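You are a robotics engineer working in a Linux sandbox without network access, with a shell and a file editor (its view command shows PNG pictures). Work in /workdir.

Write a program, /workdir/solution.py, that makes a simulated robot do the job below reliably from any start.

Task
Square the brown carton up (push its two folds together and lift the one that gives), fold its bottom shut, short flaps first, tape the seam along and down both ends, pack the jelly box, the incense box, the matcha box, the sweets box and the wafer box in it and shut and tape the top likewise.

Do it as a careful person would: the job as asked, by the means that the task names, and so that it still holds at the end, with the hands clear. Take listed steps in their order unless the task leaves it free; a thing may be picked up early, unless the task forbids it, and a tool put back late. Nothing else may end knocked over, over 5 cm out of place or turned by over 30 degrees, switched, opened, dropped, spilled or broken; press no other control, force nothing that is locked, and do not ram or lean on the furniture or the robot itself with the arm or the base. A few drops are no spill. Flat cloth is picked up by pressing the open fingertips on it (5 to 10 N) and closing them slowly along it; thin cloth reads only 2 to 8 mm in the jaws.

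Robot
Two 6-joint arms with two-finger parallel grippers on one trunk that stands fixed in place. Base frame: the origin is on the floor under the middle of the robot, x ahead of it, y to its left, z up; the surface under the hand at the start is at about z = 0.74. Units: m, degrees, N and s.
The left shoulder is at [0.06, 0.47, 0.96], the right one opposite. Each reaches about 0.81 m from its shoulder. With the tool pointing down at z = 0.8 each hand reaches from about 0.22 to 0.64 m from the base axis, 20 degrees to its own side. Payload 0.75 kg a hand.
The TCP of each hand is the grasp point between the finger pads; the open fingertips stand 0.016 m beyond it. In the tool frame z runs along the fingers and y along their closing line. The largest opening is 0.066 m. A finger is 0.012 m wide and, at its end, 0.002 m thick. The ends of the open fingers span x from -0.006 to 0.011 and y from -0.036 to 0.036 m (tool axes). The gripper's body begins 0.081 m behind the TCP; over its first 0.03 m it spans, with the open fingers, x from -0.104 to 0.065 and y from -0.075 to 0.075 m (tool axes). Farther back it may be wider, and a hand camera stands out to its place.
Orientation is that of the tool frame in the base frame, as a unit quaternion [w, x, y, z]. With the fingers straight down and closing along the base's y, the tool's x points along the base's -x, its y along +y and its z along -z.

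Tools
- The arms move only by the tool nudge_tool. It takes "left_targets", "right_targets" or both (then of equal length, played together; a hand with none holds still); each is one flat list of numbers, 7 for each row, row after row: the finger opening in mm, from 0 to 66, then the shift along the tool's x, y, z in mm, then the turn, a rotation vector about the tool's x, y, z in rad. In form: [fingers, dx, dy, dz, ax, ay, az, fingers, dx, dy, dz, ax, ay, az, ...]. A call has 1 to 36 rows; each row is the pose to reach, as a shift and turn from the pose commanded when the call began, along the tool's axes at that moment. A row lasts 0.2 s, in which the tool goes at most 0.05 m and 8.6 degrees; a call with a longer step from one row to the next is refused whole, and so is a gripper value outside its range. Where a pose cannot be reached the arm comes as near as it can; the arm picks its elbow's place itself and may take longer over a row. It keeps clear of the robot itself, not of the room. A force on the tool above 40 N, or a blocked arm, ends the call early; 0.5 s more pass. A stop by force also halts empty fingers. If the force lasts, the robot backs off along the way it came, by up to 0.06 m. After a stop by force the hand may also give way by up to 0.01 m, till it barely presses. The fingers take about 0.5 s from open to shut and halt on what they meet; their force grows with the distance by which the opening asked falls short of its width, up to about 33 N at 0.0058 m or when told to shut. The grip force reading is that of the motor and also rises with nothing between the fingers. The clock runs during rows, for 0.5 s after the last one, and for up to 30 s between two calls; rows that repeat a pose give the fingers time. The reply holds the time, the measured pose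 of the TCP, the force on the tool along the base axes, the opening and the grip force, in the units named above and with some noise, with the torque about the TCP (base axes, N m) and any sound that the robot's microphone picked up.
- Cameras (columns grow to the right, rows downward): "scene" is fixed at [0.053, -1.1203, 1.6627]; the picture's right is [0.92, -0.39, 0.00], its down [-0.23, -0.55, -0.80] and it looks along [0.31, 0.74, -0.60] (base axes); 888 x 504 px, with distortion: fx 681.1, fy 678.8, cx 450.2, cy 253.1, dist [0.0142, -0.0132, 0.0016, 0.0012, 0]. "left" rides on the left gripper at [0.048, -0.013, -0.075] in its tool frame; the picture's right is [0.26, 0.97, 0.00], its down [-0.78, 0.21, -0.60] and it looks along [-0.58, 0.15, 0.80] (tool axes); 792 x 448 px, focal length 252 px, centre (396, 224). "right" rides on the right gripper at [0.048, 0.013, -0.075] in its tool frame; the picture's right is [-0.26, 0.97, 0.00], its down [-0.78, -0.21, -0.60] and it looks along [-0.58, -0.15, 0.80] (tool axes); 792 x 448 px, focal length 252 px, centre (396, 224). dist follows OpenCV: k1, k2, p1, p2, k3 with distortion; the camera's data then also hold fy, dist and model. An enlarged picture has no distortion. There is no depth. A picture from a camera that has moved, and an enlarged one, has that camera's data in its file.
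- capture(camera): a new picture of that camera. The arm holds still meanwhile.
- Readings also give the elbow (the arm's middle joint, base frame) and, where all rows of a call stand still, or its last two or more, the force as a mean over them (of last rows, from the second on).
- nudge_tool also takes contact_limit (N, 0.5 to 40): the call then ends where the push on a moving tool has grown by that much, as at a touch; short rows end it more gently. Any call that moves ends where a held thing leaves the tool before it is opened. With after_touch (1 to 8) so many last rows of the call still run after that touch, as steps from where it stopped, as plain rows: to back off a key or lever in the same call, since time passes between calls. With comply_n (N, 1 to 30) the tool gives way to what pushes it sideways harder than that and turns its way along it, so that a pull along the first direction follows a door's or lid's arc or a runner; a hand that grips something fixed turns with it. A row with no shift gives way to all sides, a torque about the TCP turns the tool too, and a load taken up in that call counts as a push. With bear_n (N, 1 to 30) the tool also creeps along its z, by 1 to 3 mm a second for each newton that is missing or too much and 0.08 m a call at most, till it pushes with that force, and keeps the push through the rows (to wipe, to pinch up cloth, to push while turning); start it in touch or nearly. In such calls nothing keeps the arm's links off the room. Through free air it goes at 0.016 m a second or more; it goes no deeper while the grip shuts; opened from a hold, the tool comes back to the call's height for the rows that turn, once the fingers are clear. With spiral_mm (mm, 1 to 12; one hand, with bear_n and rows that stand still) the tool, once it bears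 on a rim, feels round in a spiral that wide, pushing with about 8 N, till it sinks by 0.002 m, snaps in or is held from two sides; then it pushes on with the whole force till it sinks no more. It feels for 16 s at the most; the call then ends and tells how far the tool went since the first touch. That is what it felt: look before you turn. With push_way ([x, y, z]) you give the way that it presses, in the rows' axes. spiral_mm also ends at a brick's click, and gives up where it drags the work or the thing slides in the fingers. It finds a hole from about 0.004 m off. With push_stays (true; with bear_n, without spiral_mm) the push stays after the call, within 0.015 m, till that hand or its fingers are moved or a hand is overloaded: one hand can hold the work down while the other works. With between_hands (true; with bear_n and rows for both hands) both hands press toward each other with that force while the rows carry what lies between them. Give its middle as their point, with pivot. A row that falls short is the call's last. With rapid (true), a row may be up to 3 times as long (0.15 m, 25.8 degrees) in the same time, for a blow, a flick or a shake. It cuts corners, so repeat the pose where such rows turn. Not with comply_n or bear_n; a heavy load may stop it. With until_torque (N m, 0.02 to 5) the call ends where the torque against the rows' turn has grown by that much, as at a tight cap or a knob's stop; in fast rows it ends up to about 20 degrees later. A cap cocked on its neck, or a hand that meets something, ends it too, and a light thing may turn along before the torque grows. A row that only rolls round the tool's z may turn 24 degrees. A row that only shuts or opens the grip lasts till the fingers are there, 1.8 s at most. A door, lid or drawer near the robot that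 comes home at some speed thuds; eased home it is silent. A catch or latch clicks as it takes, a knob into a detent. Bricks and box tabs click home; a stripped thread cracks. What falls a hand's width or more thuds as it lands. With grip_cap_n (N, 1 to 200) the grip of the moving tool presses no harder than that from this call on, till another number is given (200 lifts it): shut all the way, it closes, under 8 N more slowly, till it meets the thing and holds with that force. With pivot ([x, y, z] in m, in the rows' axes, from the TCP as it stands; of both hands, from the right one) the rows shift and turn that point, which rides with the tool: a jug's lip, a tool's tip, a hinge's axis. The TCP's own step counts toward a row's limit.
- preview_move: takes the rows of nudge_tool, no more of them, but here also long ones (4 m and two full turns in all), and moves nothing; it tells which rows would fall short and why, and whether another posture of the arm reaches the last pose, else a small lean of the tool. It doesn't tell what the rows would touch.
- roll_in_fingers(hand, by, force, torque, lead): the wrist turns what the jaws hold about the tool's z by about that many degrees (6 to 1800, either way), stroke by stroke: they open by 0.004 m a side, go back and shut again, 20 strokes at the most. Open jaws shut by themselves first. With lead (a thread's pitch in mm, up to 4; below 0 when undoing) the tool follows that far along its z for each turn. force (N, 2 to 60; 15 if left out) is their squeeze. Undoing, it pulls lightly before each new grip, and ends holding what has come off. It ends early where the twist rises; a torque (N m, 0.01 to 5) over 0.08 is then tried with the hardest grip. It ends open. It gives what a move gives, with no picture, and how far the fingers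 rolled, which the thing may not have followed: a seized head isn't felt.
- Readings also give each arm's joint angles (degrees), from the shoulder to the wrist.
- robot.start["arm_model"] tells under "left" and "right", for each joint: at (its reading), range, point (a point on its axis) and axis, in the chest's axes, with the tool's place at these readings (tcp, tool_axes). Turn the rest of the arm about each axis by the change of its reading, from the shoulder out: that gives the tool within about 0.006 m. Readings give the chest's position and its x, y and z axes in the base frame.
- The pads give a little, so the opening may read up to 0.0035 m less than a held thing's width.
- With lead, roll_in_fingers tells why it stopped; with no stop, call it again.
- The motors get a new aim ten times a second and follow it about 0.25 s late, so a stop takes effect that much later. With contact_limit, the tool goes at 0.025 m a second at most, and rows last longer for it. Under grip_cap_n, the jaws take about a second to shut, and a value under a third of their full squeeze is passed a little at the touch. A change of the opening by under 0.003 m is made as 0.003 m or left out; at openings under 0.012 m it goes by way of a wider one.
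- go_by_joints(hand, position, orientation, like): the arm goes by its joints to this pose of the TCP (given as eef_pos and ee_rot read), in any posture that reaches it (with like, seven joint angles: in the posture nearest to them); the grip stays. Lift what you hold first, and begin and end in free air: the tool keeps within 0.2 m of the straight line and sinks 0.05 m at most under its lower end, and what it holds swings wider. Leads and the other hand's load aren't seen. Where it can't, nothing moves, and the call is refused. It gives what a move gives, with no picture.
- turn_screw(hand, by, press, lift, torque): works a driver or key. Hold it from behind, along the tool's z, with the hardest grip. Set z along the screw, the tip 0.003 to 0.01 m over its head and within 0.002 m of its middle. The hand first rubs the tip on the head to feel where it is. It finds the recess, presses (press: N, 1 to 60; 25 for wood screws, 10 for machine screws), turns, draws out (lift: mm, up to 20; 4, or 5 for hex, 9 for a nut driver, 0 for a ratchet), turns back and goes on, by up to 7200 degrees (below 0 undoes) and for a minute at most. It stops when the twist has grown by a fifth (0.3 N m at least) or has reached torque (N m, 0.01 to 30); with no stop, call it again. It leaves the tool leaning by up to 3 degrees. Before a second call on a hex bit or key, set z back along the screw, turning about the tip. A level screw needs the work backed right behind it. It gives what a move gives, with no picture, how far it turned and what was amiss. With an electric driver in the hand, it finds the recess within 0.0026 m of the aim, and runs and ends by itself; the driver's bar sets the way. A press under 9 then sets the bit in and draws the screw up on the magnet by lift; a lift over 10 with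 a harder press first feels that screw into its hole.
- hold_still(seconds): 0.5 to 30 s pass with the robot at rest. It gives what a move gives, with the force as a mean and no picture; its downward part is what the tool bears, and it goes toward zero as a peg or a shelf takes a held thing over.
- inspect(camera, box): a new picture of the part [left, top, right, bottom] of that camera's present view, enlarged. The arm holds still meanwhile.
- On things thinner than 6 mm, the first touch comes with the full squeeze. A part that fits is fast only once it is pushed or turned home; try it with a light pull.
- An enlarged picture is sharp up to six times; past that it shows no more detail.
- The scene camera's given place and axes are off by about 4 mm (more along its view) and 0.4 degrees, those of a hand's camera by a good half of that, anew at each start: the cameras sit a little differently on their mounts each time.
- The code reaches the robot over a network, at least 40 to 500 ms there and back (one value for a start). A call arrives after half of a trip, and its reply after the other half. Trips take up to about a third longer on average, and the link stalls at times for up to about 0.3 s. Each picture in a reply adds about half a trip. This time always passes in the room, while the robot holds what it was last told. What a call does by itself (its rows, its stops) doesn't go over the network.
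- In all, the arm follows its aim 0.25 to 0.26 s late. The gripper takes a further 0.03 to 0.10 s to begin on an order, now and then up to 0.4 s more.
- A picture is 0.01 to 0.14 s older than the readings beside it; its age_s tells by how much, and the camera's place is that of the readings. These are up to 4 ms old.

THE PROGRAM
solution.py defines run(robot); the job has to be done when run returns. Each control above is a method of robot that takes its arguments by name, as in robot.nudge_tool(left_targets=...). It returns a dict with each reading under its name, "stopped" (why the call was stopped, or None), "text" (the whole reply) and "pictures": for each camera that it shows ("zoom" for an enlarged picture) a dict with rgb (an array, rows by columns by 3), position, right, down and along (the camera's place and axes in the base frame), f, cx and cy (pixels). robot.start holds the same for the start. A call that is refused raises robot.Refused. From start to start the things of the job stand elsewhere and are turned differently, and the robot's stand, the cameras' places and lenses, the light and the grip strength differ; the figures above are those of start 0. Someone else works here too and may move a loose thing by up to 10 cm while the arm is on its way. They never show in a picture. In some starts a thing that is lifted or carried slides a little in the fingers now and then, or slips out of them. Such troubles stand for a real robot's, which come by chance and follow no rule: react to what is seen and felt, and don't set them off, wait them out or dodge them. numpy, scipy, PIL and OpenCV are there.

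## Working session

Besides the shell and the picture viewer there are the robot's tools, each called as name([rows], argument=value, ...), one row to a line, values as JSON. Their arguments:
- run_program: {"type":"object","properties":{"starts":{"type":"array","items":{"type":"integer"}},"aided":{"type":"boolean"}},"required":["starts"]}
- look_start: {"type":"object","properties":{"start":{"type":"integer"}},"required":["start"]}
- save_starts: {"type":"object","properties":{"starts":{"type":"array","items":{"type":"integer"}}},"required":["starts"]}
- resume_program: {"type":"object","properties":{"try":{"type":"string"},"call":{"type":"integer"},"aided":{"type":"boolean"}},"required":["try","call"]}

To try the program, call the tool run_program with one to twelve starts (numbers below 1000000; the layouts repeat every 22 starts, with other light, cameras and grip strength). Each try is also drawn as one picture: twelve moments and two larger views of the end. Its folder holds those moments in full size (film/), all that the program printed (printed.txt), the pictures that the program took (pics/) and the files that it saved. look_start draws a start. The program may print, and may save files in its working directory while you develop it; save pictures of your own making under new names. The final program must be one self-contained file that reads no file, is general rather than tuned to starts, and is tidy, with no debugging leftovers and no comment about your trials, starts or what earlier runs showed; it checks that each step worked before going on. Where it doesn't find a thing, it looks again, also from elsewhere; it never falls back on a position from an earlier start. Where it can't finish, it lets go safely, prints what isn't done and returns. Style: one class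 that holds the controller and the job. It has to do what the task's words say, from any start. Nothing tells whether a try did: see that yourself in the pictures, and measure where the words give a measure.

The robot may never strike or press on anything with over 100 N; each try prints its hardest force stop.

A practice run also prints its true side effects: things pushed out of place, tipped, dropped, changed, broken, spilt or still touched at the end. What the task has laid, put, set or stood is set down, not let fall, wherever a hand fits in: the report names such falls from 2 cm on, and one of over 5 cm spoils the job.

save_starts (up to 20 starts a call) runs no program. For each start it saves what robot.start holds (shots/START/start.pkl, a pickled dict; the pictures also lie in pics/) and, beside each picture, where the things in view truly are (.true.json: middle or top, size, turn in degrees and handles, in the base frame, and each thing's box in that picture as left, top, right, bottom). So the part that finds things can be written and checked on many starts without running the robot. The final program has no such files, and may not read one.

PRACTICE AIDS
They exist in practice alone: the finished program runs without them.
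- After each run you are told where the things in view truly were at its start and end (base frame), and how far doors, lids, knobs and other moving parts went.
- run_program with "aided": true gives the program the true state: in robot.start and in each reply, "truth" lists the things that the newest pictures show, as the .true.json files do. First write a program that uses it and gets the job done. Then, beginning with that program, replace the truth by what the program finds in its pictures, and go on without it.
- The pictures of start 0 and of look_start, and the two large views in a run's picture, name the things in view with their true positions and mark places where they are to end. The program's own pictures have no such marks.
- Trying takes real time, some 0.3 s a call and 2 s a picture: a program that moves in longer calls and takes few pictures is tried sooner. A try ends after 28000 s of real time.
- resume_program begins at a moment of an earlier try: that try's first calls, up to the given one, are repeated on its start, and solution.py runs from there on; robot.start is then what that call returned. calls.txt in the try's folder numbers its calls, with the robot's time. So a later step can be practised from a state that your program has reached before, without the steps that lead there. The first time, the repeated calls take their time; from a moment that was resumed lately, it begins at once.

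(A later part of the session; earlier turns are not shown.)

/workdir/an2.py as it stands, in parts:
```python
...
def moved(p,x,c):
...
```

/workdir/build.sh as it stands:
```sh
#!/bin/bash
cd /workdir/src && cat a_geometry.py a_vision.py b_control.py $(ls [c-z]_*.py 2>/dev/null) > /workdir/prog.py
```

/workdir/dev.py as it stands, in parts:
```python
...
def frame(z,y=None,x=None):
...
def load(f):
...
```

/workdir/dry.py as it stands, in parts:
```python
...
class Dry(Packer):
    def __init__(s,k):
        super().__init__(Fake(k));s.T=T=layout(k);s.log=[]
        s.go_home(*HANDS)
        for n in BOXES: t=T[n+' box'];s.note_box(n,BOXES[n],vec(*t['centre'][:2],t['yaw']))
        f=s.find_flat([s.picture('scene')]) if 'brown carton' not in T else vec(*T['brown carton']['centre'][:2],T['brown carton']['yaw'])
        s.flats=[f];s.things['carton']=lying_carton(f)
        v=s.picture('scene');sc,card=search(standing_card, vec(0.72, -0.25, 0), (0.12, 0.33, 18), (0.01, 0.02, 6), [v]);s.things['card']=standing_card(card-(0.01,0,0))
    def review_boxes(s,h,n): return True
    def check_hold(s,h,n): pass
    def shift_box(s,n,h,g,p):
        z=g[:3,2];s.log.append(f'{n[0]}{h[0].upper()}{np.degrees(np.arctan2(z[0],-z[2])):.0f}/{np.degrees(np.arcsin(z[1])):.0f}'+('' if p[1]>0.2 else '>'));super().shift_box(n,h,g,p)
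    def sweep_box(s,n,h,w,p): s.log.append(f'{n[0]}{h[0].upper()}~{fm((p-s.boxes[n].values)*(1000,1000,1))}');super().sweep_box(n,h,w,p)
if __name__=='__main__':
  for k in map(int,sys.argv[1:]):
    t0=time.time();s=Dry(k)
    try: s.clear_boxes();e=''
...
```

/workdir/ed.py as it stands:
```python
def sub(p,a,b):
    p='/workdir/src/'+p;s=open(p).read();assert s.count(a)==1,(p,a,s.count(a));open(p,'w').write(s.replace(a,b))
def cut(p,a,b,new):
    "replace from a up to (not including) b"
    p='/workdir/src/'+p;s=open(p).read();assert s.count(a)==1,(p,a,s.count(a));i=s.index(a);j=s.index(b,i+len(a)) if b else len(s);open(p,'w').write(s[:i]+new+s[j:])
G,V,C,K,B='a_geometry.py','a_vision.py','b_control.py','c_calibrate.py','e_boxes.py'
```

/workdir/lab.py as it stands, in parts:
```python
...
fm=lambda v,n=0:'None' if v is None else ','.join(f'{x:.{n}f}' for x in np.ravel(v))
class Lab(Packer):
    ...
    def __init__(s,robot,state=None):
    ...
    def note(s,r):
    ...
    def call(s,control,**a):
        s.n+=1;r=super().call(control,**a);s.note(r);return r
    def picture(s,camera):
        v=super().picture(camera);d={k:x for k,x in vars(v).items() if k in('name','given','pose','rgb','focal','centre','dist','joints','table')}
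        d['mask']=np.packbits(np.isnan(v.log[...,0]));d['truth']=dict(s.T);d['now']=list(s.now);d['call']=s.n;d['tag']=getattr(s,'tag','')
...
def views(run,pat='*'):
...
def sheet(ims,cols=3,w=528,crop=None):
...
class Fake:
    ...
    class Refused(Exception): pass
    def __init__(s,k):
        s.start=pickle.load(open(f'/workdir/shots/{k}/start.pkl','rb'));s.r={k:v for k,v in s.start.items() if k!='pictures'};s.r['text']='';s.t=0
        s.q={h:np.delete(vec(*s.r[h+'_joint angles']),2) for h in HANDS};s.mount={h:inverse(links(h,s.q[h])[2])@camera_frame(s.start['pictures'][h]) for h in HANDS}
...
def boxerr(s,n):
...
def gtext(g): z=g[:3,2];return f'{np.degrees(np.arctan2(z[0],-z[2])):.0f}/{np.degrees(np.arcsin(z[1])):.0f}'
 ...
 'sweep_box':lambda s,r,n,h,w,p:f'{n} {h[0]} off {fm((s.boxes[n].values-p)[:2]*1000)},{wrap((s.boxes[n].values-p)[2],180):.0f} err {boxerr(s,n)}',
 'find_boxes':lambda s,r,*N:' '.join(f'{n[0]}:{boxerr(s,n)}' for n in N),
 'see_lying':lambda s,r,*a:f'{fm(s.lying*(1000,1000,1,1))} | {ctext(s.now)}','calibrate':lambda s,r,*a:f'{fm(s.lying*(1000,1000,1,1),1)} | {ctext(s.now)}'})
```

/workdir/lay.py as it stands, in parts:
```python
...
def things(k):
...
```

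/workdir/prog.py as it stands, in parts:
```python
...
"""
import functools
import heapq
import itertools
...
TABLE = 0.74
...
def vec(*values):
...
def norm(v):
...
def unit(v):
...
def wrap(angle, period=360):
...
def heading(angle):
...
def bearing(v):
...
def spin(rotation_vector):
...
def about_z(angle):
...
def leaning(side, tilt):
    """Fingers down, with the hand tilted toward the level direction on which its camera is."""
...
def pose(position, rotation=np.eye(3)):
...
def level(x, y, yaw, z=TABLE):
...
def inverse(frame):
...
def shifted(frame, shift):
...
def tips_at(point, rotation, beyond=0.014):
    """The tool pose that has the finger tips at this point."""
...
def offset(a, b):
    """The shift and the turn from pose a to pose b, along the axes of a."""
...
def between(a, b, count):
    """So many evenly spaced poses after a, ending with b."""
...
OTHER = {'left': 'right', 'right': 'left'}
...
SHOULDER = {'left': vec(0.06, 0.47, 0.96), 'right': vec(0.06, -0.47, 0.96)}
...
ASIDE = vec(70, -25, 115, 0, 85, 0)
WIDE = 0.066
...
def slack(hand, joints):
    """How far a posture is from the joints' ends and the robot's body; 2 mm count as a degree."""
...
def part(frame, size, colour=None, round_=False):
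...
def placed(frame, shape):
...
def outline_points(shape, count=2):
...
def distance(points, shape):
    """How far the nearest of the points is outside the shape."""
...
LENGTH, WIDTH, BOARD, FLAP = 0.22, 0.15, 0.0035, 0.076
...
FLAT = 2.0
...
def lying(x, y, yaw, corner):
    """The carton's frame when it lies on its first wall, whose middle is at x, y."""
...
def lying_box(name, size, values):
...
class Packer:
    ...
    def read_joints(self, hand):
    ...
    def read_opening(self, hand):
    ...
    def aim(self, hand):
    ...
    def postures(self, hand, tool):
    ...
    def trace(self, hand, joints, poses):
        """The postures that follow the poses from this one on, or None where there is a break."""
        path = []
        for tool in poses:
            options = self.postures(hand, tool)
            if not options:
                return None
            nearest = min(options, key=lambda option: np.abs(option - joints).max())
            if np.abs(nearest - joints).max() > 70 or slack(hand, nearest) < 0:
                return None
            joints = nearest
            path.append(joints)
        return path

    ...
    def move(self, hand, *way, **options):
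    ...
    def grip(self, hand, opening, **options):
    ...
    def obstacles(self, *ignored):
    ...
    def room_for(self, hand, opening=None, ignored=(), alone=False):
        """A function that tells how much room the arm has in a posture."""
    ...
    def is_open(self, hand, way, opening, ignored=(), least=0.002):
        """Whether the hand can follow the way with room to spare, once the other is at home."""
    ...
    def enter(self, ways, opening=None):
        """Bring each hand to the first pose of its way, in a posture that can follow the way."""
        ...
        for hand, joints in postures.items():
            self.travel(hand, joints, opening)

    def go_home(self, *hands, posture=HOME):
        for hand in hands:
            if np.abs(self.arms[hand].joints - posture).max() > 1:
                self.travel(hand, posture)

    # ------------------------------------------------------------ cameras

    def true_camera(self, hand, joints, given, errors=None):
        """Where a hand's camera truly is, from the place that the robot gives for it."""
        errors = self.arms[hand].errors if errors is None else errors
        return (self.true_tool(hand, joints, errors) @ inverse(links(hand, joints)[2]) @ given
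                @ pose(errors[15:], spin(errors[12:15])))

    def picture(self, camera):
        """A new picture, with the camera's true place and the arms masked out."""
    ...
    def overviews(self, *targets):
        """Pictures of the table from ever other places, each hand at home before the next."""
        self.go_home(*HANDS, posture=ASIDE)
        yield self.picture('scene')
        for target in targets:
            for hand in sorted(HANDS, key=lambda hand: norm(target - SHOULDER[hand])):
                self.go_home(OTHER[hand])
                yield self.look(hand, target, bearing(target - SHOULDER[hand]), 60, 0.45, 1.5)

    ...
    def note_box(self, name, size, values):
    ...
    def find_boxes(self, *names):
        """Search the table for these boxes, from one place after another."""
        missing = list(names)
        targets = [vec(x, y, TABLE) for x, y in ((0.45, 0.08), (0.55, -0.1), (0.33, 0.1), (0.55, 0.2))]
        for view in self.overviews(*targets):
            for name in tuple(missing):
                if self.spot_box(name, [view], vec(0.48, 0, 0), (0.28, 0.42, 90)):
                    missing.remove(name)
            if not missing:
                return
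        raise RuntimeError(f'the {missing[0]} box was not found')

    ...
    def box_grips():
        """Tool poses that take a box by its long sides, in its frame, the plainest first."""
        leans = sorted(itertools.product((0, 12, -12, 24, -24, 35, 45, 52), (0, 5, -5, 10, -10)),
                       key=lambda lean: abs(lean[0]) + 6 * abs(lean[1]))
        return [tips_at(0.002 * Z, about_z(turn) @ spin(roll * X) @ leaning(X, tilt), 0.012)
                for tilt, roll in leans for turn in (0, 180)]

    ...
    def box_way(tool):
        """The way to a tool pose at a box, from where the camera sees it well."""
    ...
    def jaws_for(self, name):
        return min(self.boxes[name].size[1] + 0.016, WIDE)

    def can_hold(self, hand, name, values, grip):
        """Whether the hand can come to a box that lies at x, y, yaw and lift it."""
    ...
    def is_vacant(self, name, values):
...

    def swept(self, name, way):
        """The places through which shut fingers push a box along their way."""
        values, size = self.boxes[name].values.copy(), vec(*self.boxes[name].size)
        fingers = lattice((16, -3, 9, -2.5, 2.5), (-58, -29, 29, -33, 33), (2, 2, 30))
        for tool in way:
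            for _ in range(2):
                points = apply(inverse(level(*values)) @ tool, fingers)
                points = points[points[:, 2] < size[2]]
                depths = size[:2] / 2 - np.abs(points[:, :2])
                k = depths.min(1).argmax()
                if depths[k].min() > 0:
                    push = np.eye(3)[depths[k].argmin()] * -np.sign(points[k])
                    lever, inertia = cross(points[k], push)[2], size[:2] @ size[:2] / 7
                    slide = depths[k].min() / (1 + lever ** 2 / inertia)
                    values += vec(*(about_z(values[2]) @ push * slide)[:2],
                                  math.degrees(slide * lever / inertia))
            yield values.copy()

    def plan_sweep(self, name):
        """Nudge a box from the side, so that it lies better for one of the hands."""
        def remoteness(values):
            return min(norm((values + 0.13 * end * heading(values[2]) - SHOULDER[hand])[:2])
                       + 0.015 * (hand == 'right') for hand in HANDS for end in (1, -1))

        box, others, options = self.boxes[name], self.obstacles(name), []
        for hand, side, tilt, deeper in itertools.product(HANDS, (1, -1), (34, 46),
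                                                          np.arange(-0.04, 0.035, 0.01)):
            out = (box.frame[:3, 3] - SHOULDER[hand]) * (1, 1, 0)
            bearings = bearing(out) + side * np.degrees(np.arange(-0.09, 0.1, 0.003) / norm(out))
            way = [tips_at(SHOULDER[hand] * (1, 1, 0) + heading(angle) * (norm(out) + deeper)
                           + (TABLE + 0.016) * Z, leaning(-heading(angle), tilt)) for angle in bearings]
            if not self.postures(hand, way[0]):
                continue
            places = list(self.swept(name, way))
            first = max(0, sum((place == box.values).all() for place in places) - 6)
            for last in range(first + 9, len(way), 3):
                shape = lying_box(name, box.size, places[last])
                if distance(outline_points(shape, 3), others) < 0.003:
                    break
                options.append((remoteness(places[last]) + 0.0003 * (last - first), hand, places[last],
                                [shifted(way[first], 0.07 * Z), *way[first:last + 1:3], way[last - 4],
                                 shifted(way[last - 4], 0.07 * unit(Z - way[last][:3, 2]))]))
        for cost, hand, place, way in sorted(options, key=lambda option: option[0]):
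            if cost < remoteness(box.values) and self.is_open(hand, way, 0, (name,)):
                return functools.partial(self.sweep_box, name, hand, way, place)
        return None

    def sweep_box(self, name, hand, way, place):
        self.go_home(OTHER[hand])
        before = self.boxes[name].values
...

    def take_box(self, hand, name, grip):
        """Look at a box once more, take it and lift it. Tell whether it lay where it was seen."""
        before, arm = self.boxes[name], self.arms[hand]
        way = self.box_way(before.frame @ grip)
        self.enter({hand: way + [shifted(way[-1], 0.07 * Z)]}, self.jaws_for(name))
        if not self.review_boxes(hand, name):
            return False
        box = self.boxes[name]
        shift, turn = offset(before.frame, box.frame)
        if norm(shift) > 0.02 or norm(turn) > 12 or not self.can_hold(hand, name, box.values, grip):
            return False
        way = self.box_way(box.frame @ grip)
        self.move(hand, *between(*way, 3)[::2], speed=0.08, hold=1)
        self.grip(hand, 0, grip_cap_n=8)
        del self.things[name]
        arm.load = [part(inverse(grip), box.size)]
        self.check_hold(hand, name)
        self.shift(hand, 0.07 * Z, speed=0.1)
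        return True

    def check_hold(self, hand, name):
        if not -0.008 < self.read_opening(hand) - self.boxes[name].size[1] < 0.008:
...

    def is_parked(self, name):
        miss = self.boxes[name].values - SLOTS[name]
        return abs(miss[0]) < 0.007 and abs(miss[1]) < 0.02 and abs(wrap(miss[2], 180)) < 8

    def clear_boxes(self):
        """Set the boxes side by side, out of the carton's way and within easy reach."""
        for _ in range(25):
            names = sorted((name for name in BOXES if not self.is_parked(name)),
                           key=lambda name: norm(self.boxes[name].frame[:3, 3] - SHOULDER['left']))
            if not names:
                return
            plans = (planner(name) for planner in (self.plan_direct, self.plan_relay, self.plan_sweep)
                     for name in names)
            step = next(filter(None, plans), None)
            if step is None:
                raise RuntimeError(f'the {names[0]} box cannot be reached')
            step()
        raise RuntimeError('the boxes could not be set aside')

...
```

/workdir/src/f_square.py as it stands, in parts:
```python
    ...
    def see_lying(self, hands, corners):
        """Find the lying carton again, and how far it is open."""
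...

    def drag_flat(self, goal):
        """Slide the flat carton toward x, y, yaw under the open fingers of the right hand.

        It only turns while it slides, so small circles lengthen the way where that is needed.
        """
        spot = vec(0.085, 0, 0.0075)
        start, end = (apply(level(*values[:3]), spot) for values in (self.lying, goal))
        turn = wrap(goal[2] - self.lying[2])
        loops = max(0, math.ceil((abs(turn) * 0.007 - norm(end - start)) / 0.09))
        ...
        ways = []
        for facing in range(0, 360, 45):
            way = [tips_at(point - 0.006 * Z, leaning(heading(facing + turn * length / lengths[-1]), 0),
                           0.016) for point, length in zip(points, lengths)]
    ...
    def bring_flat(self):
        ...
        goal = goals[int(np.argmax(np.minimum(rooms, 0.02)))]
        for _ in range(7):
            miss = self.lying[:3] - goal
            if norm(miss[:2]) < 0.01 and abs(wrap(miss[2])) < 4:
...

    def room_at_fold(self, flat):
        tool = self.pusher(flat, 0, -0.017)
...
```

run_program(starts=[0,4,5,13], aided=true)

```text
start 0: the program ran to its end; ended at 247 s after 91 calls; force stops 0; side effects: none; picture: runs/066_start0/film.png
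truly, at the start (base frame, m): brown carton middle [0.373, -0.259, 0.742], turned -17.0 degrees; jelly box middle [0.39, 0.201, 0.756], turned -97.0 degrees; brown carton inside top [0.36, -0.301, 0.818], turned -17.0 degrees; incense box middle [0.49, 0.07, 0.754], turned -10.0 degrees; matcha box middle [0.4, -0.028, 0.759], turned 94.0 degrees; sweets box middle [0.314, 0.076, 0.756], turned -152.0 degrees; wafer box middle [0.543, 0.2, 0.758], turned -148.0 degrees; brown carton front bottom flap middle [0.347, -0.344, 0.742], turned to 0.0 degrees (shut 90.0, open 0.0); brown carton left bottom flap middle [0.315, -0.33, 0.748], turned to 0.0 degrees (shut 90.0, open 0.0); brown carton back bottom flap middle [0.491, -0.386, 0.751], turned to 0.0 degrees (shut 90.0, open 0.0); brown carton left wall middle [0.339, -0.249, 0.748], turned to 2.0 degrees (shut 90.0, open 0.0); brown carton back wall middle [0.516, -0.301, 0.751], turned to 178.0 degrees (shut 90.0, open 0.0); brown carton right bottom flap middle [0.526, -0.393, 0.744], turned to -0.0 degrees (shut 90.0, open 0.0); red tape gun middle [0.445, -0.561, 0.769], turned 0.0 degrees; brown carton left top flap middle [0.363, -0.167, 0.748], turned to 0.0 degrees (shut 90.0, open 0.0); brown carton front top flap middle [0.398, -0.173, 0.742], turned to 0.0 degrees (shut 90.0, open 0.0)
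truly, at the end (base frame, m): jelly box middle [0.368, 0.208, 0.756], turned -90.0 degrees; brown carton inside top [0.36, -0.301, 0.818], turned -17.0 degrees; incense box middle [0.49, 0.07, 0.754], turned -10.0 degrees; matcha box middle [0.4, -0.028, 0.759], turned 94.0 degrees; sweets box middle [0.3, 0.208, 0.756], turned -90.0 degrees; wafer box middle [0.498, 0.203, 0.769], turned -136.0 degrees; brown carton left bottom flap middle [0.315, -0.33, 0.748], turned to 0.0 degrees (shut 90.0, open 0.0); brown carton front bottom flap middle [0.347, -0.344, 0.742], turned to 0.0 degrees (shut 90.0, open 0.0); red tape gun middle [0.445, -0.561, 0.769], turned 0.0 degrees; brown carton back bottom flap middle [0.491, -0.386, 0.751], turned to 0.0 degrees (shut 90.0, open 0.0); brown carton left wall middle [0.339, -0.249, 0.748], turned to 2.0 degrees (shut 90.0, open 0.0); brown carton right bottom flap middle [0.526, -0.393, 0.744], turned to -0.0 degrees (shut 90.0, open 0.0); brown carton front top flap middle [0.398, -0.173, 0.742], turned to 0.0 degrees (shut 90.0, open 0.0); brown carton left top flap middle [0.363, -0.167, 0.748], turned to 0.0 degrees (shut 90.0, open 0.0); brown carton back wall middle [0.516, -0.301, 0.751], turned to 178.0 degrees (shut 90.0, open 0.0); brown carton back top flap middle [0.542, -0.216, 0.751], turned to 0.0 degrees (shut 90.0, open 0.0)
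truly, parts that move: brown carton front bottom flap turns from 90 (shut) to 0 (open) degrees: 0 at the start, 0 to 0 on the way, 0 at the end; brown carton left bottom flap turns from 90 (shut) to 0 (open) degrees: 0 at the start, 0 to 0 on the way, 0 at the end; brown carton back bottom flap turns from 90 (shut) to 0 (open) degrees: 0 at the start, 0 to 0 on the way, 0 at the end; brown carton left wall turns from 90 (shut) to 0 (open) degrees: 2 at the start, 2 to 2 on the way, 2 at the end; brown carton back wall turns from 90 (shut) to 0 (open) degrees: 178 at the start, 178 to 178 on the way, 178 at the end; brown carton right bottom flap turns from 90 (shut) to 0 (open) degrees: -0 at the start, -0 to -0 on the way, -0 at the end; brown carton left top flap turns from 90 (shut) to 0 (open) degrees: 0 at the start, 0 to 0 on the way, 0 at the end; brown carton front top flap turns from 90 (shut) to 0 (open) degrees: 0 at the start, 0 to 0 on the way, 0 at the end
#55 calibrate 371.3,-257.0,-16.2,2.0 | root 373,-259 yaw -16.5 +n tilt 0 w 2 
#67 find_boxes j:-6,1,-0 i:-5,2,0 m:-1,2,-1 s:-4,0,1 w:-2,2,-0
[survey call 67 t=196]
#77 shift_box jelly l 0/0 off -0,-1,0 err -2,1,0
#87 shift_box sweets l 0/0 off 0,-2,-0 err -2,0,-0
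#91 shift_box RAISED the wafer box is not in the fingers
FAILED the wafer box is not in the fingers

start 4: the program ran to its end; ended at 473 s after 164 calls; force stops 1, the hardest at 42 N; side effects: gift carton back is still touched; picture: runs/066_start4/film.png
truly, at the start (base frame, m): brown carton middle [0.395, -0.304, 0.742], turned -76.0 degrees; jelly box middle [0.384, -0.029, 0.756], turned -133.0 degrees; brown carton inside top [0.352, -0.315, 0.818], turned -76.0 degrees; incense box middle [0.355, 0.124, 0.754], turned 8.0 degrees; matcha box middle [0.636, -0.069, 0.759], turned -66.0 degrees; sweets box middle [0.496, -0.035, 0.756], turned -56.0 degrees; wafer box middle [0.605, 0.129, 0.758], turned 1.0 degrees; brown carton left wall middle [0.386, -0.27, 0.748], turned to 2.0 degrees (shut 90.0, open 0.0); brown carton front top flap middle [0.481, -0.282, 0.742], turned to 0.0 degrees (shut 90.0, open 0.0); brown carton left top flap middle [0.469, -0.249, 0.748], turned to 0.0 degrees (shut 90.0, open 0.0); brown carton back wall middle [0.432, -0.449, 0.751], turned to 178.0 degrees (shut 90.0, open 0.0); brown carton back top flap middle [0.518, -0.427, 0.751], turned to 0.0 degrees (shut 90.0, open 0.0); brown carton front bottom flap middle [0.309, -0.326, 0.742], turned to 0.0 degrees (shut 90.0, open 0.0); brown carton left bottom flap middle [0.304, -0.291, 0.748], turned to 0.0 degrees (shut 90.0, open 0.0); brown carton right wall middle [0.441, -0.483, 0.744], turned to 2.0 degrees (shut 90.0, open 0.0); brown carton back bottom flap middle [0.346, -0.471, 0.751], turned to 0.0 degrees (shut 90.0, open 0.0)
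truly, at the end (base frame, m): brown carton middle [0.401, -0.3, 0.742], turned -75.0 degrees; jelly box middle [0.366, 0.213, 0.756], turned -90.0 degrees; incense box middle [0.502, 0.209, 0.754], turned 90.0 degrees; matcha box middle [0.434, 0.211, 0.759], turned 90.0 degrees; sweets box middle [0.296, 0.208, 0.756], turned 90.0 degrees; wafer box middle [0.571, 0.214, 0.758], turned -90.0 degrees; brown carton back wall middle [0.439, -0.445, 0.751], turned to 178.0 degrees (shut 90.0, open 0.0); brown carton right wall middle [0.448, -0.48, 0.744], turned to 2.0 degrees (shut 90.0, open 0.0); brown carton back bottom flap middle [0.353, -0.468, 0.751], turned to 0.0 degrees (shut 90.0, open 0.0); brown carton back top flap middle [0.525, -0.423, 0.751], turned to 0.0 degrees (shut 90.0, open 0.0); brown carton left wall middle [0.392, -0.266, 0.748], turned to 2.0 degrees (shut 90.0, open 0.0); brown carton front bottom flap middle [0.315, -0.323, 0.742], turned to 0.0 degrees (shut 90.0, open 0.0); brown carton front top flap middle [0.487, -0.278, 0.742], turned to 0.0 degrees (shut 90.0, open 0.0); brown carton right bottom flap middle [0.365, -0.501, 0.744], turned to -0.0 degrees (shut 90.0, open 0.0); brown carton left bottom flap middle [0.31, -0.288, 0.748], turned to 0.0 degrees (shut 90.0, open 0.0); brown carton left top flap middle [0.475, -0.245, 0.748], turned to 0.0 degrees (shut 90.0, open 0.0)
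truly, parts that move: brown carton left wall turns from 90 (shut) to 0 (open) degrees: 2 at the start, 2 to 2 on the way, 2 at the end; brown carton front top flap turns from 90 (shut) to 0 (open) degrees: 0 at the start, 0 to 0 on the way, 0 at the end; brown carton left top flap turns from 90 (shut) to 0 (open) degrees: 0 at the start, 0 to 0 on the way, 0 at the end; brown carton back wall turns from 90 (shut) to 0 (open) degrees: 178 at the start, 178 to 178 on the way, 178 at the end; brown carton back top flap turns from 90 (shut) to 0 (open) degrees: 0 at the start, 0 to 0 on the way, 0 at the end; brown carton front bottom flap turns from 90 (shut) to 0 (open) degrees: 0 at the start, 0 to 0 on the way, 0 at the end; brown carton left bottom flap turns from 90 (shut) to 0 (open) degrees: 0 at the start, 0 to 0 on the way, 0 at the end; brown carton right wall turns from 90 (shut) to 0 (open) degrees: 2 at the start, 2 to 2 on the way, 2 at the end
#61 calibrate 395.9,-303.9,-75.5,2.0 | root 395,-304 yaw -75.7 +n tilt 0 w 2 
#78 find_boxes j:1,-1,-0 i:-2,-4,0 m:-1,-2,-1 s:-1,-1,0 w:-2,-4,1
[survey call 78 t=236]
#88 shift_box incense l 0/0 off 1,-1,0 err 1,0,0
#98 shift_box jelly l -12/0 off 0,2,-0 err 0,-1,-0
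#108 shift_box wafer l 24/-0 off 1,4,0 err 0,0,0
#118 shift_box sweets l 24/-0 off -1,-3,0 err 1,-1,0
#130 find_boxes m:-1,-1,-1
#130 sweep_box matcha r off 71,-199,7 err -1,-1,-1
#139 sweep_box matcha r off 3,-3,19 err 0,1,-1
#149 shift_box matcha r -35/8 off -0,-1,1 err -0,-1,0
#160 shift_box matcha l 0/0 off -0,1,0 err -0,-0,0
[clear call 160 t=457]
   !164 stopped in row 2 (right hand): the force on the tool passed its limit at 42 N (the readings are from after the stop); the commanded pose is now the measured one
FAILED a move was cut short: stopped in row 2 (right hand): the force on the tool passed its limit at 42 N (the readings are from after the stop); the commanded pose is now the measured one

start 5: the program ran to its end; ended at 113 s after 43 calls; force stops 0; side effects: none; picture: runs/066_start5/film.png
truly, at the start (base frame, m): brown carton middle [0.5, -0.148, 0.742], turned -90.0 degrees; jelly box middle [0.42, 0.223, 0.756], turned -93.0 degrees; brown carton inside top [0.455, -0.148, 0.818], turned -90.0 degrees; incense box middle [0.666, 0.163, 0.754], turned -92.0 degrees; matcha box middle [0.336, 0.085, 0.759], turned 6.0 degrees; sweets box middle [0.551, 0.238, 0.756], turned -140.0 degrees; wafer box middle [0.525, 0.044, 0.758], turned -94.0 degrees; brown carton left bottom flap middle [0.415, -0.113, 0.748], turned to 0.0 degrees (shut 90.0, open 0.0); brown carton front bottom flap middle [0.411, -0.148, 0.742], turned to 0.0 degrees (shut 90.0, open 0.0); brown carton left wall middle [0.5, -0.113, 0.748], turned to 2.0 degrees (shut 90.0, open 0.0); brown carton back bottom flap middle [0.41, -0.298, 0.751], turned to 0.0 degrees (shut 90.0, open 0.0); brown carton back wall middle [0.499, -0.298, 0.751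], turned to 178.0 degrees (shut 90.0, open 0.0); brown carton right bottom flap middle [0.414, -0.333, 0.744], turned to -0.0 degrees (shut 90.0, open 0.0); brown carton left top flap middle [0.585, -0.113, 0.748], turned to 0.0 degrees (shut 90.0, open 0.0); brown carton front top flap middle [0.588, -0.148, 0.742], turned to 0.0 degrees (shut 90.0, open 0.0); brown carton right wall middle [0.499, -0.333, 0.744], turned to 2.0 degrees (shut 90.0, open 0.0)
truly, at the end (base frame, m): brown carton middle [0.5, -0.148, 0.742], turned -90.0 degrees; jelly box middle [0.42, 0.223, 0.756], turned -93.0 degrees; brown carton inside top [0.455, -0.148, 0.818], turned -90.0 degrees; incense box middle [0.666, 0.163, 0.754], turned -92.0 degrees; matcha box middle [0.336, 0.085, 0.759], turned 6.0 degrees; sweets box middle [0.551, 0.238, 0.756], turned -140.0 degrees; wafer box middle [0.525, 0.044, 0.758], turned -94.0 degrees; brown carton back bottom flap middle [0.41, -0.298, 0.751], turned to 0.0 degrees (shut 90.0, open 0.0); brown carton front bottom flap middle [0.411, -0.148, 0.742], turned to 0.0 degrees (shut 90.0, open 0.0); brown carton left bottom flap middle [0.415, -0.113, 0.748], turned to 0.0 degrees (shut 90.0, open 0.0); brown carton right bottom flap middle [0.414, -0.333, 0.744], turned to -0.0 degrees (shut 90.0, open 0.0); brown carton back wall middle [0.499, -0.298, 0.751], turned to 178.0 degrees (shut 90.0, open 0.0); brown carton left wall middle [0.5, -0.113, 0.748], turned to 2.0 degrees (shut 90.0, open 0.0); brown carton right wall middle [0.499, -0.333, 0.744], turned to 2.0 degrees (shut 90.0, open 0.0); brown carton back top flap middle [0.588, -0.298, 0.751], turned to 0.0 degrees (shut 90.0, open 0.0); brown carton front top flap middle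 [0.588, -0.148, 0.742], turned to 0.0 degrees (shut 90.0, open 0.0)
truly, parts that move: brown carton left bottom flap turns from 90 (shut) to 0 (open) degrees: 0 at the start, 0 to 0 on the way, 0 at the end; brown carton front bottom flap turns from 90 (shut) to 0 (open) degrees: 0 at the start, 0 to 0 on the way, 0 at the end; brown carton left wall turns from 90 (shut) to 0 (open) degrees: 2 at the start, 2 to 2 on the way, 2 at the end; brown carton back bottom flap turns from 90 (shut) to 0 (open) degrees: 0 at the start, 0 to 0 on the way, 0 at the end; brown carton back wall turns from 90 (shut) to 0 (open) degrees: 178 at the start, 178 to 178 on the way, 178 at the end; brown carton right bottom flap turns from 90 (shut) to 0 (open) degrees: -0 at the start, -0 to -0 on the way, -0 at the end; brown carton left top flap turns from 90 (shut) to 0 (open) degrees: 0 at the start, 0 to 0 on the way, 0 at the end; brown carton front top flap turns from 90 (shut) to 0 (open) degrees: 0 at the start, 0 to 0 on the way, 0 at the end
   !43 right hand out of reach, approached as far as the arm can: row 28 (row 28: the arm would meet the robot's body; short by 0.014 m and 7.0 degrees)
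#43 calibrate RAISED a move was cut short: out of reach
FAILED a move was cut short: out of reach

start 13: the program ran to its end; ended at 371 s after 144 calls; force stops 0; side effects: none; picture: runs/066_start13/film.png
truly, at the start (base frame, m): brown carton middle [0.449, -0.159, 0.742], turned -80.0 degrees; jelly box middle [0.337, 0.113, 0.756], turned 77.0 degrees; brown carton inside top [0.405, -0.167, 0.818], turned -80.0 degrees; incense box middle [0.508, 0.117, 0.754], turned 34.0 degrees; matcha box middle [0.62, -0.046, 0.759], turned -27.0 degrees; sweets box middle [0.473, 0.242, 0.756], turned 141.0 degrees; wafer box middle [0.676, 0.133, 0.758], turned -119.0 degrees; brown carton left bottom flap middle [0.359, -0.139, 0.748], turned to 0.0 degrees (shut 90.0, open 0.0); brown carton front bottom flap middle [0.361, -0.174, 0.742], turned to 0.0 degrees (shut 90.0, open 0.0); brown carton left wall middle [0.443, -0.125, 0.748], turned to 2.0 degrees (shut 90.0, open 0.0); brown carton left top flap middle [0.527, -0.11, 0.748], turned to 0.0 degrees (shut 90.0, open 0.0); brown carton back bottom flap middle [0.386, -0.322, 0.751], turned to 0.0 degrees (shut 90.0, open 0.0); brown carton front top flap middle [0.536, -0.144, 0.742], turned to 0.0 degrees (shut 90.0, open 0.0); brown carton back wall middle [0.474, -0.307, 0.751], turned to 178.0 degrees (shut 90.0, open 0.0); brown carton right bottom flap middle [0.396, -0.356, 0.744], turned to -0.0 degrees (shut 90.0, open 0.0); brown carton right wall middle [0.48, -0.342, 0.744], turned to 2.0 degrees (shut 90.0, open 0.0)
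truly, at the end (base frame, m): brown carton middle [0.449, -0.159, 0.742], turned -80.0 degrees; jelly box middle [0.359, 0.213, 0.756], turned 91.0 degrees; brown carton inside top [0.405, -0.167, 0.818], turned -80.0 degrees; incense box middle [0.494, 0.214, 0.754], turned 91.0 degrees; matcha box middle [0.425, 0.217, 0.759], turned -90.0 degrees; sweets box middle [0.288, 0.211, 0.756], turned -90.0 degrees; wafer box middle [0.755, 0.186, 0.758], turned -159.0 degrees; brown carton right bottom flap middle [0.396, -0.356, 0.744], turned to -0.0 degrees (shut 90.0, open 0.0); brown carton back bottom flap middle [0.386, -0.322, 0.751], turned to 0.0 degrees (shut 90.0, open 0.0); brown carton left top flap middle [0.527, -0.11, 0.748], turned to 0.0 degrees (shut 90.0, open 0.0); brown carton left wall middle [0.443, -0.125, 0.748], turned to 2.0 degrees (shut 90.0, open 0.0); brown carton right wall middle [0.48, -0.342, 0.744], turned to 2.0 degrees (shut 90.0, open 0.0); brown carton back wall middle [0.474, -0.307, 0.751], turned to 178.0 degrees (shut 90.0, open 0.0); brown carton left bottom flap middle [0.359, -0.139, 0.748], turned to 0.0 degrees (shut 90.0, open 0.0); brown carton front top flap middle [0.536, -0.144, 0.742], turned to 0.0 degrees (shut 90.0, open 0.0); brown carton right top flap middle [0.563, -0.328, 0.744], turned to -0.0 degrees (shut 90.0, open 0.0)
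truly, parts that move: brown carton left bottom flap turns from 90 (shut) to 0 (open) degrees: 0 at the start, 0 to 0 on the way, 0 at the end; brown carton front bottom flap turns from 90 (shut) to 0 (open) degrees: 0 at the start, 0 to 0 on the way, 0 at the end; brown carton left wall turns from 90 (shut) to 0 (open) degrees: 2 at the start, 2 to 2 on the way, 2 at the end; brown carton left top flap turns from 90 (shut) to 0 (open) degrees: 0 at the start, 0 to 0 on the way, 0 at the end; brown carton back bottom flap turns from 90 (shut) to 0 (open) degrees: 0 at the start, 0 to 0 on the way, 0 at the end; brown carton front top flap turns from 90 (shut) to 0 (open) degrees: 0 at the start, 0 to 0 on the way, 0 at the end; brown carton back wall turns from 90 (shut) to 0 (open) degrees: 178 at the start, 178 to 178 on the way, 178 at the end; brown carton right bottom flap turns from 90 (shut) to 0 (open) degrees: -0 at the start, -0 to -0 on the way, -0 at the end
#62 calibrate 453.1,-164.7,-81.0,2.0 | root 449,-159 yaw -80.4 +n tilt 0 w 2 
#72 find_boxes j:7,-7,-0 i:6,-7,-1 m:4,-9,0 s:6,-8,-0 w:4,-10,0
[survey call 72 t=196]
#83 shift_box jelly l 0/0 off 2,-2,0 err 9,-5,-1
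#85 shift_box sweets l 0/0 off 184,27,51 err 9,-5,-0
#95 shift_box sweets l 0/0 off -1,-1,-0 err 9,-2,-0
#105 shift_box incense l 0/0 off 1,-2,0 err 9,-6,-1
#108 sweep_box wafer l off 13,70,-49 err 11,-8,-1
#116 sweep_box wafer l off 0,-5,21 err 12,-9,-1
#124 sweep_box wafer l off 1,5,6 err 12,-9,-1
#133 sweep_box matcha r off 36,7,-5 err 7,-7,-1
#144 shift_box matcha l 24/-5 off 1,1,-0 err 10,-6,-0
FAILED the wafer box cannot be reached
```

```bash
cd /workdir && tail -4 runs/066_start5/calls.txt | cut -c1-300; tail -5 runs/066_start4/calls.txt | cut -c1-300; ls runs/066_start0 | tr '\n' ' '; cat > t.py <<'E'
from lab import *
from PIL import Image
v=views('066_start0')[-1];print(v.call,v.truth['wafer box'])
f=sorted(glob.glob('runs/066_start0/film/*'));f4=sorted(glob.glob('runs/066_start4/film/*'));print(f[-3:])
sheet([v.rgb]+[np.array(Image.open(x).convert('RGB')) for x in (f[-1],f4[-1])],cols=3,w=520)
E
python t.py
```

```text
40 101.3 s capture
41 106.2 s nudge_tool
42 106.4 s capture
43 112.9 s nudge_tool
160 457.8 s capture
161 466.5 s nudge_tool
162 468.9 s nudge_tool
163 471.1 s nudge_tool
164 472.4 s nudge_tool
calls.txt film film.png pics printed.txt solution.py st_survey.pkl v0005_scene.pkl v0008_left.pkl v0010_left.pkl v0014_left.pkl v0016_left.pkl v0018_left.pkl v0022_left.pkl v0026_left.pkl v0028_left.pkl v0031_left.pkl v0037_right.pkl v0039_right.pkl v0041_right.pkl v0045_right.pkl v0047_right.pkl v0049_right.pkl v0051_right.pkl v0053_right.pkl v0055_right.pkl v0059_right.pkl v0061_right.pkl v0064_scene.pkl v0067_left.pkl v0069_left.pkl v0077_left.pkl v0079_left.pkl v0087_left.pkl v0089_left.pkl 89 {'name': 'wafer box', 'centre': [0.543, 0.2, 0.758], 'size': [0.085, 0.05, 0.036], 'yaw': -148.0, 'tilt': 0, 'foot_top_z': [0.74, 0.776]}
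['runs/066_start0/film/09_196s.png', 'runs/066_start0/film/10_219s.png', 'runs/066_start0/film/11_247s.png']
```

View /workdir/v/a.png

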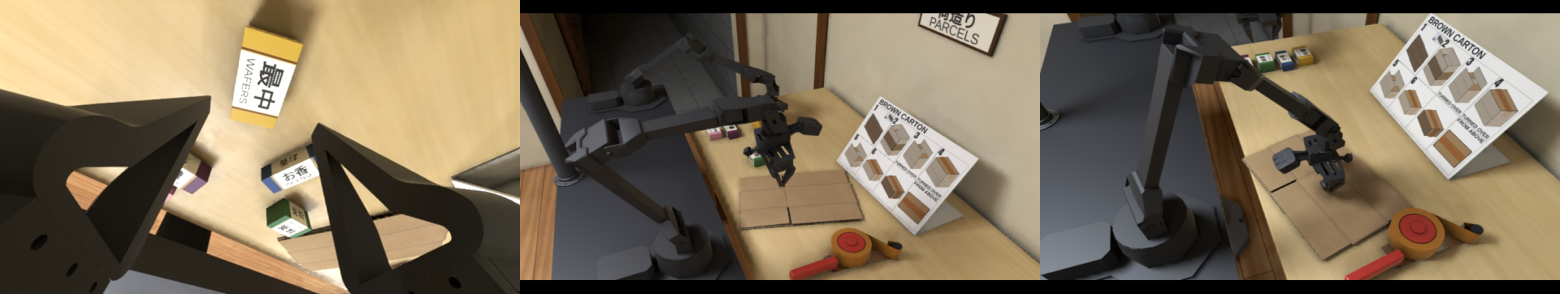

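```bash
cd /workdir && python - <<'E'
from ed import *
F='f_square.py'
cut(B,"    def plan_sweep","    def sweep_box",'''    def plan_sweep(self, name):
        """Nudge a box from the side, so that it lies better for one of the hands."""
        def remoteness(values):
            return min(max(norm((values + 0.13 * end * heading(values[2]) - SHOULDER[hand])[:2]),
                           3 * norm((values - SHOULDER[hand])[:2]) - 1.54) + 0.015 * (hand == 'right')
                       for hand in HANDS for end in (1, -1))

        box, others, options = self.boxes[name], self.obstacles(name), []
        for hand, side, (tilt, hook), deeper in itertools.product(
                HANDS, (1, -1), ((34, 0), (46, 0), (40, 20), (52, 20)), np.arange(-0.04, 0.035, 0.01)):
            out = bearing(box.frame[:3, 3] - SHOULDER[hand])
            middle = tips_at(vec(*box.values[:2], TABLE + 0.018) + deeper * heading(out),
                             leaning(-heading(out + side * hook), tilt))
            if not self.postures(hand, middle):
                continue
            way = [shifted(middle, along * heading(out + side * (90 + hook / 2)))
                   for along in np.arange(-0.09, 0.08, 0.003)]
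            places = list(self.swept(name, way))
            first = max(0, sum((place == box.values).all() for place in places) - 5)
            for last in range(first + 8, len(way), 2):
                if distance(outline_points(lying_box(name, box.size, places[last]), 3), others) < 0.003:
                    break
                options.append((remoteness(places[last]) + 0.0003 * (last - first), hand, places[last],
                                [shifted(way[first], 0.06 * Z), way[first], way[last], way[last - 4],
                                 shifted(way[last - 4], 0.06 * Z)]))
        for cost, hand, place, way in sorted(options, key=lambda option: option[0]):
            if cost < remoteness(box.values) and self.is_open(hand, way, 0, (name,)):
                return functools.partial(self.sweep_box, name, hand, way, place)
        return None

''')
cut(B,"    def take_box","    def check_hold",'''    def take_box(self, hand, name, grip):
        """Come down to a box in steps, looking at each, and lift it unless it has moved."""
        way = self.box_way(self.boxes[name].frame @ grip)
        self.enter({hand: way + [shifted(way[-1], 0.07 * Z)]}, self.jaws_for(name))
        for station in (1, 3):
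            before = self.boxes[name]
            if not self.review_boxes(hand, name):
                return False
            box = self.boxes[name]
            shift, turn = offset(before.frame, box.frame)
            if norm(shift) > 0.02 or norm(turn) > 12 or not self.can_hold(hand, name, box.values, grip):
                return False
            self.move(hand, between(*self.box_way(box.frame @ grip), 4)[station], speed=0.08, hold=1)
        self.grip(hand, 0, grip_cap_n=8)
        self.check_hold(hand, name)
        del self.things[name]
        self.arms[hand].load = [part(inverse(grip), box.size)]
        self.shift(hand, 0.07 * Z, speed=0.1)
        return True

''')
sub(B,"            step()\n","            try:\n                step()\n            except RuntimeError as trouble:\n                self.recover(trouble)\n                self.find_boxes(*names)\n")
sub(B,"        missing = list(names)\n","        missing = list(names)\n        for name in names:\n            self.things.pop(name, None)\n")
sub(B,'''        for name in names:
            self.things.pop(name, None)
''','''        self.go_home(*HANDS, posture=ASIDE)
        for name in names:
            self.things.pop(name, None)
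''')
sub(C,'''        path = []
        for tool in poses:
            options''','''        path, least = [], min(slack(hand, joints) - 0.5, 0)
        for tool in poses:
            options''')
sub(C,"or slack(hand, nearest) < 0:","or slack(hand, nearest) < least:")
sub(C,'''    # ------------------------------------------------------------ cameras
''','''    def withdraw(self, hand):
        """Take a hand back and up, away from what it may touch."""
        tool = self.aim(hand)
        back, inward = -tool[:3, 2], unit((SHOULDER[hand] - tool[:3, 3]) * (1, 1, 0))
        for by in (0.08 * unit(back + Z), 0.08 * unit(back + Z + inward), 0.05 * Z, 0.04 * back):
            if self.trace(hand, self.arms[hand].joints, between(tool, shifted(tool, by), 4)):
                return self.shift(hand, by, speed=0.08)
        return None

    def recover(self, trouble):
        """Set down what is held, let go and take both hands away from the work."""
        print('Trouble:', trouble)
        for hand in HANDS:
            arm = self.arms[hand]
            with contextlib.suppress(RuntimeError):
                if arm.load and self.read_opening(hand) > 0.002 + min(arm.load[0].size) / 2:
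                    lowest = outline_points(placed(self.aim(hand), arm.load))[:, 2].min()
                    self.shift(hand, min(TABLE - lowest, 0) * Z, speed=0.05)
            arm.load = []
            with contextlib.suppress(RuntimeError):
                self.grip(hand, min(self.read_opening(hand) + 0.016, WIDE), grip_cap_n=200)
                if self.room_for(hand)(arm.joints) < 0.015:
                    self.withdraw(hand)

    # ------------------------------------------------------------ cameras
''')
sub(G,"import functools\n","import contextlib\nimport functools\n")
sub(F,"def drag_flat(self, goal):","def drag_flat(self, goal, press):")
sub(F,"point - 0.006 * Z","point - press * Z")
sub(F,"vec(0.085, 0, 0.0075)","vec(0.085, 0, 2 * BOARD)")
cut(F,"        for _ in range(7):\n            miss","    def room_at_fold",'''        press = 0.003
        for _ in range(8):
            miss = self.lying[:3] - goal
            if norm(miss[:2]) < 0.01 and abs(wrap(miss[2])) < 4:
                return
            before = self.lying
            try:
                self.drag_flat(goal - (0.02 if abs(wrap(miss[2])) > 35 else 0) * X, press)
            except RuntimeError as trouble:
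                self.recover(trouble)
                press -= 0.004
            self.see_lying(['right'], [FLAT])
            if norm(((self.lying - before) * (1, 1, 0.002, 0))) < 0.3 * norm(miss * (1, 1, 0.002)):
                press += 0.002
        raise RuntimeError('the flat carton does not slide')

''')
s=open('/workdir/lab.py').read()
s=s.replace("s.n+=1;r=super().call(control,**a);s.note(r);return r","""s.n+=1;r=super().call(control,**a);s.note(r)
        if 'out of reach' in r['text'] or r.get('stopped'): print('     q',*[fm(s.read_joints(h))+' F'+fm(r[h+'_ft_force']) for h in HANDS if h+'_targets' in a])
        return r""")
open('/workdir/lab.py','w').write(s)
s=open('/workdir/dry.py').read()
s=s.replace("def __init__(s,k):","def __init__(s,k,d=(0,0)):").replace("vec(*t['centre'][:2],t['yaw']))","vec(*np.add(t['centre'][:2],d),t['yaw']))")
s=s.replace("  for k in map(int,sys.argv[1:]):\n    t0=time.time();s=Dry(k)","  for k,d in itertools.product(map(int,sys.argv[1:]),((0.008,-0.008),(0.008,0.008))):\n    t0=time.time();s=Dry(k,d)").replace("*s.log,","*[x for x in s.log if x[-3:]!='0/0' and ('~' in x or '>' in x)],")
s=s.replace("    def check_hold","    def recover(s,t): raise t\n    def check_hold")
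open('/workdir/dry.py','w').write(s)
E
./build.sh; (python dry.py 4 5 8 9 > /tmp/a.txt 2>&1 &  python dry.py 10 13 14 21 > /tmp/b.txt 2>&1; wait); cat /tmp/a.txt /tmp/b.txt
```

```text
4 mR~-64,105,-15 mL45/-0>  cpu 3 sim 174
4 mR~-44,106,-10 mL45/-0>  cpu 3 sim 174
5 iL~26,114,42 iL35/-0>  cpu 3 sim 157
5 iL~30,108,54 iL24/-0>  cpu 3 sim 157
8 mL~9,1,12 mL~-5,-7,2 the matcha box cannot be reached cpu 4 sim 132
8 mL~62,102,34 mL-52/0>  cpu 3 sim 170
9 mR~42,-32,44 mR-35/0>  cpu 3 sim 178
9 mR~43,-32,45 mR-35/0>  cpu 3 sim 180
10 iR-35/0> mL~-6,-13,8 mL52/6>  cpu 3 sim 198
10 iR-45/0> mL~-17,-28,23 mL35/8>  cpu 3 sim 194
13 wL~-11,-55,37 mR~-72,103,-26 the wafer box cannot be reached cpu 5 sim 135
13 wL~43,40,-39 mR~-74,103,-7 the wafer box cannot be reached cpu 6 sim 132
14 mL-45/-4> wL~-70,-90,39  cpu 3 sim 129
14 wL~-69,-88,35  cpu 2 sim 118
21 wR~-88,86,3  cpu 2 sim 138
21 wR~-90,83,6  cpu 2 sim 135
```

```bash
cd /workdir && python - <<'E'
from ed import *
sub(B,"(0, 12, -12, 24, -24, 35, 45, 52), (0, 5, -5, 10, -10))","(0, 12, -12, 24, -24, 35, 45), (0, 5, -5))")
sub(B,"""each, and lift it unless it has moved.""","""each, and grip it unless it has moved.""")
sub(B,"        self.shift(hand, 0.07 * Z, speed=0.1)\n        return True\n","        return True\n")
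sub(B,"        way = self.box_way(self.boxes[name].frame @ grip)\n        self.enter","        way = self.box_way(self.boxes[name].frame @ grip)\n        self.go_home(OTHER[hand])\n        self.enter")
cut(B,"    def shift_box","    def is_parked",'''    def leave_box(self, hand, name, place):
        self.arms[hand].load = []
        self.note_box(name, self.boxes[name].size, place)
        self.grip(hand, self.jaws_for(name), grip_cap_n=200)
        self.move(hand, self.box_way(self.aim(hand))[0])
        self.review_boxes(hand, name)

    def shift_box(self, name, hand, grip, place):
        if self.take_box(hand, name, grip):
            tool = level(*place, self.boxes[name].frame[2, 3]) @ grip
            self.shift(hand, 0.07 * Z, speed=0.1)
            self.enter({hand: [shifted(tool, 0.07 * Z), tool, self.box_way(tool)[0]]})
            self.check_hold(hand, name)
            self.move(hand, tool, speed=0.07, hold=1)
            self.leave_box(hand, name, place)

    def tug_box(self, name, hand, grip, pull):
        if self.take_box(hand, name, grip):
            self.shift(hand, pull, speed=0.05)
            self.leave_box(hand, name, self.boxes[name].values + pull)

''')
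sub(B,"    def swept(",'''    def plan_tug(self, name):
        """Pinch a far box near its end, askew if need be, and pull it closer along the table."""
        box = self.boxes[name]
        for skew, (tilt, roll), hand, turn in itertools.product(
                (0, 12, -12, 22, -22), ((35, 0), (45, 0), (52, 0), (35, 10), (35, -10), (45, 8), (45, -8)),
                HANDS, (0, 180)):
            grip = pose((0, 0, 0), about_z(turn)) @ tips_at(
                vec(0.016 - box.size[0] / 2, 0, 0.002), about_z(skew) @ spin(roll * X) @ leaning(-X, tilt), 0.012)
            inward = (SHOULDER[hand] - box.frame[:3, 3]) * (1, 1, 0)
            if norm(inward) > 0.6 and self.can_hold(hand, name, box.values, grip):
                for length, aside in itertools.product((0.08, 0.05, 0.025), (0, 30, -30)):
                    pull = length * heading(bearing(inward) + aside)
                    if (self.is_vacant(name, box.values + pull)
                            and self.can_hold(hand, name, box.values + pull, grip)):
                        return functools.partial(self.tug_box, name, hand, grip, pull)
        return None

    def swept(''')
sub(B,"            plans = (planner(name) for planner in (self.plan_direct, self.plan_relay, self.plan_sweep)\n                     for name in names)","            planners = self.plan_direct, self.plan_relay, self.plan_tug, self.plan_sweep\n            plans = (planner(name) for planner in planners for name in names)")
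sub(B,"        return min(self.boxes[name].size[1] + 0.016, WIDE)","        return min(self.boxes[name].size[1] + 0.016, WIDE)")
s=open('/workdir/dry.py').read()
s=s.replace("if __name__","    def tug_box(s,n,h,g,p): s.log.append(f'{n[0]}{h[0].upper()}~tug{gtext(g)}:{norm(p)*1000:.0f}');super().tug_box(n,h,g,p)\nif __name__")
open('/workdir/dry.py','w').write(s)
s=open('/workdir/lab.py').read()
s=s.replace(" 'find_boxes':"," 'tug_box':lambda s,r,n,h,g,p:f'{n} {h[0]} {gtext(g)} pull {fm(p*1000)} now {fm(s.boxes[n].values*(1000,1000,1))} err {boxerr(s,n)}',\n 'find_boxes':")
open('/workdir/lab.py','w').write(s)
E
./build.sh; (python dry.py 1 2 3 4 5 7 8 9 > /tmp/a.txt 2>&1 &  python dry.py 10 12 13 14 17 18 21 > /tmp/b.txt 2>&1; wait); cat /tmp/a.txt /tmp/b.txt | cut -c1-120
```

```text
1 mR35/-4>  cpu 1 sim 157
1 mR45/-4>  cpu 1 sim 149
2 iR-12/0>  cpu 1 sim 156
2 iR-24/0>  cpu 1 sim 155
3 iR0/0> sR-12/0>  cpu 2 sim 197
3 iR0/0> sR-12/0>  cpu 2 sim 194
4 mR~-64,105,-15 mL45/-0>  cpu 3 sim 174
4 mR~-44,106,-10 mL45/-0>  cpu 3 sim 174
5 iL~tug33/15:50 iL~tug45/6:25 iL~3,98,15  cpu 3 sim 165
5 iL~tug33/15:80 iL~-12,-1,15 the incense box cannot be reached cpu 5 sim 122
7 mR35/-0>  cpu 1 sim 162
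7 mR45/-0>  cpu 1 sim 160
8 mL~tug-50/-17:50 mL~tug-35/-8:80  cpu 2 sim 153
8 mL~tug-31/-20:80  cpu 1 sim 139
9 iR0/0> mR~tug-31/-20:25 mR~47,-33,49 mR-24/0>  cpu 4 sim 232
9 mR~43,-32,45 mR-35/0>  cpu 2 sim 180
10 iR-35/0> mL~tug33/15:50 mL35/4>  cpu 3 sim 194
10 iR-45/0> mL~tug44/8:25 mL~tug34/7:25 mL45/-0>  cpu 3 sim 204
12 sR-45/0>  cpu 1 sim 153
12 sR-35/4>  cpu 1 sim 156
13 wL~-11,-55,37 wL~tug50/17:80 mR~-72,103,-26  cpu 5 sim 163
13 mL~tug51/-9:80 wL~43,40,-39 wL~tug-44/14:80  cpu 3 sim 152
14 mL-45/-4> wL~tug33/15:80  cpu 2 sim 131
14 mL-45/0> wL~tug33/15:80  cpu 2 sim 129
17 wL35/4> mR35/-0>  cpu 2 sim 196
17 mR35/-0>  cpu 1 sim 166
18 mR24/-0> wR24/-0>  cpu 2 sim 205
18 mR24/-0> wR24/-0>  cpu 2 sim 205
21 wR~tug33/-15:25 wR24/-5>  cpu 2 sim 155
21 wR~tug33/-15:25 wR~-85,89,18  cpu 3 sim 148
```

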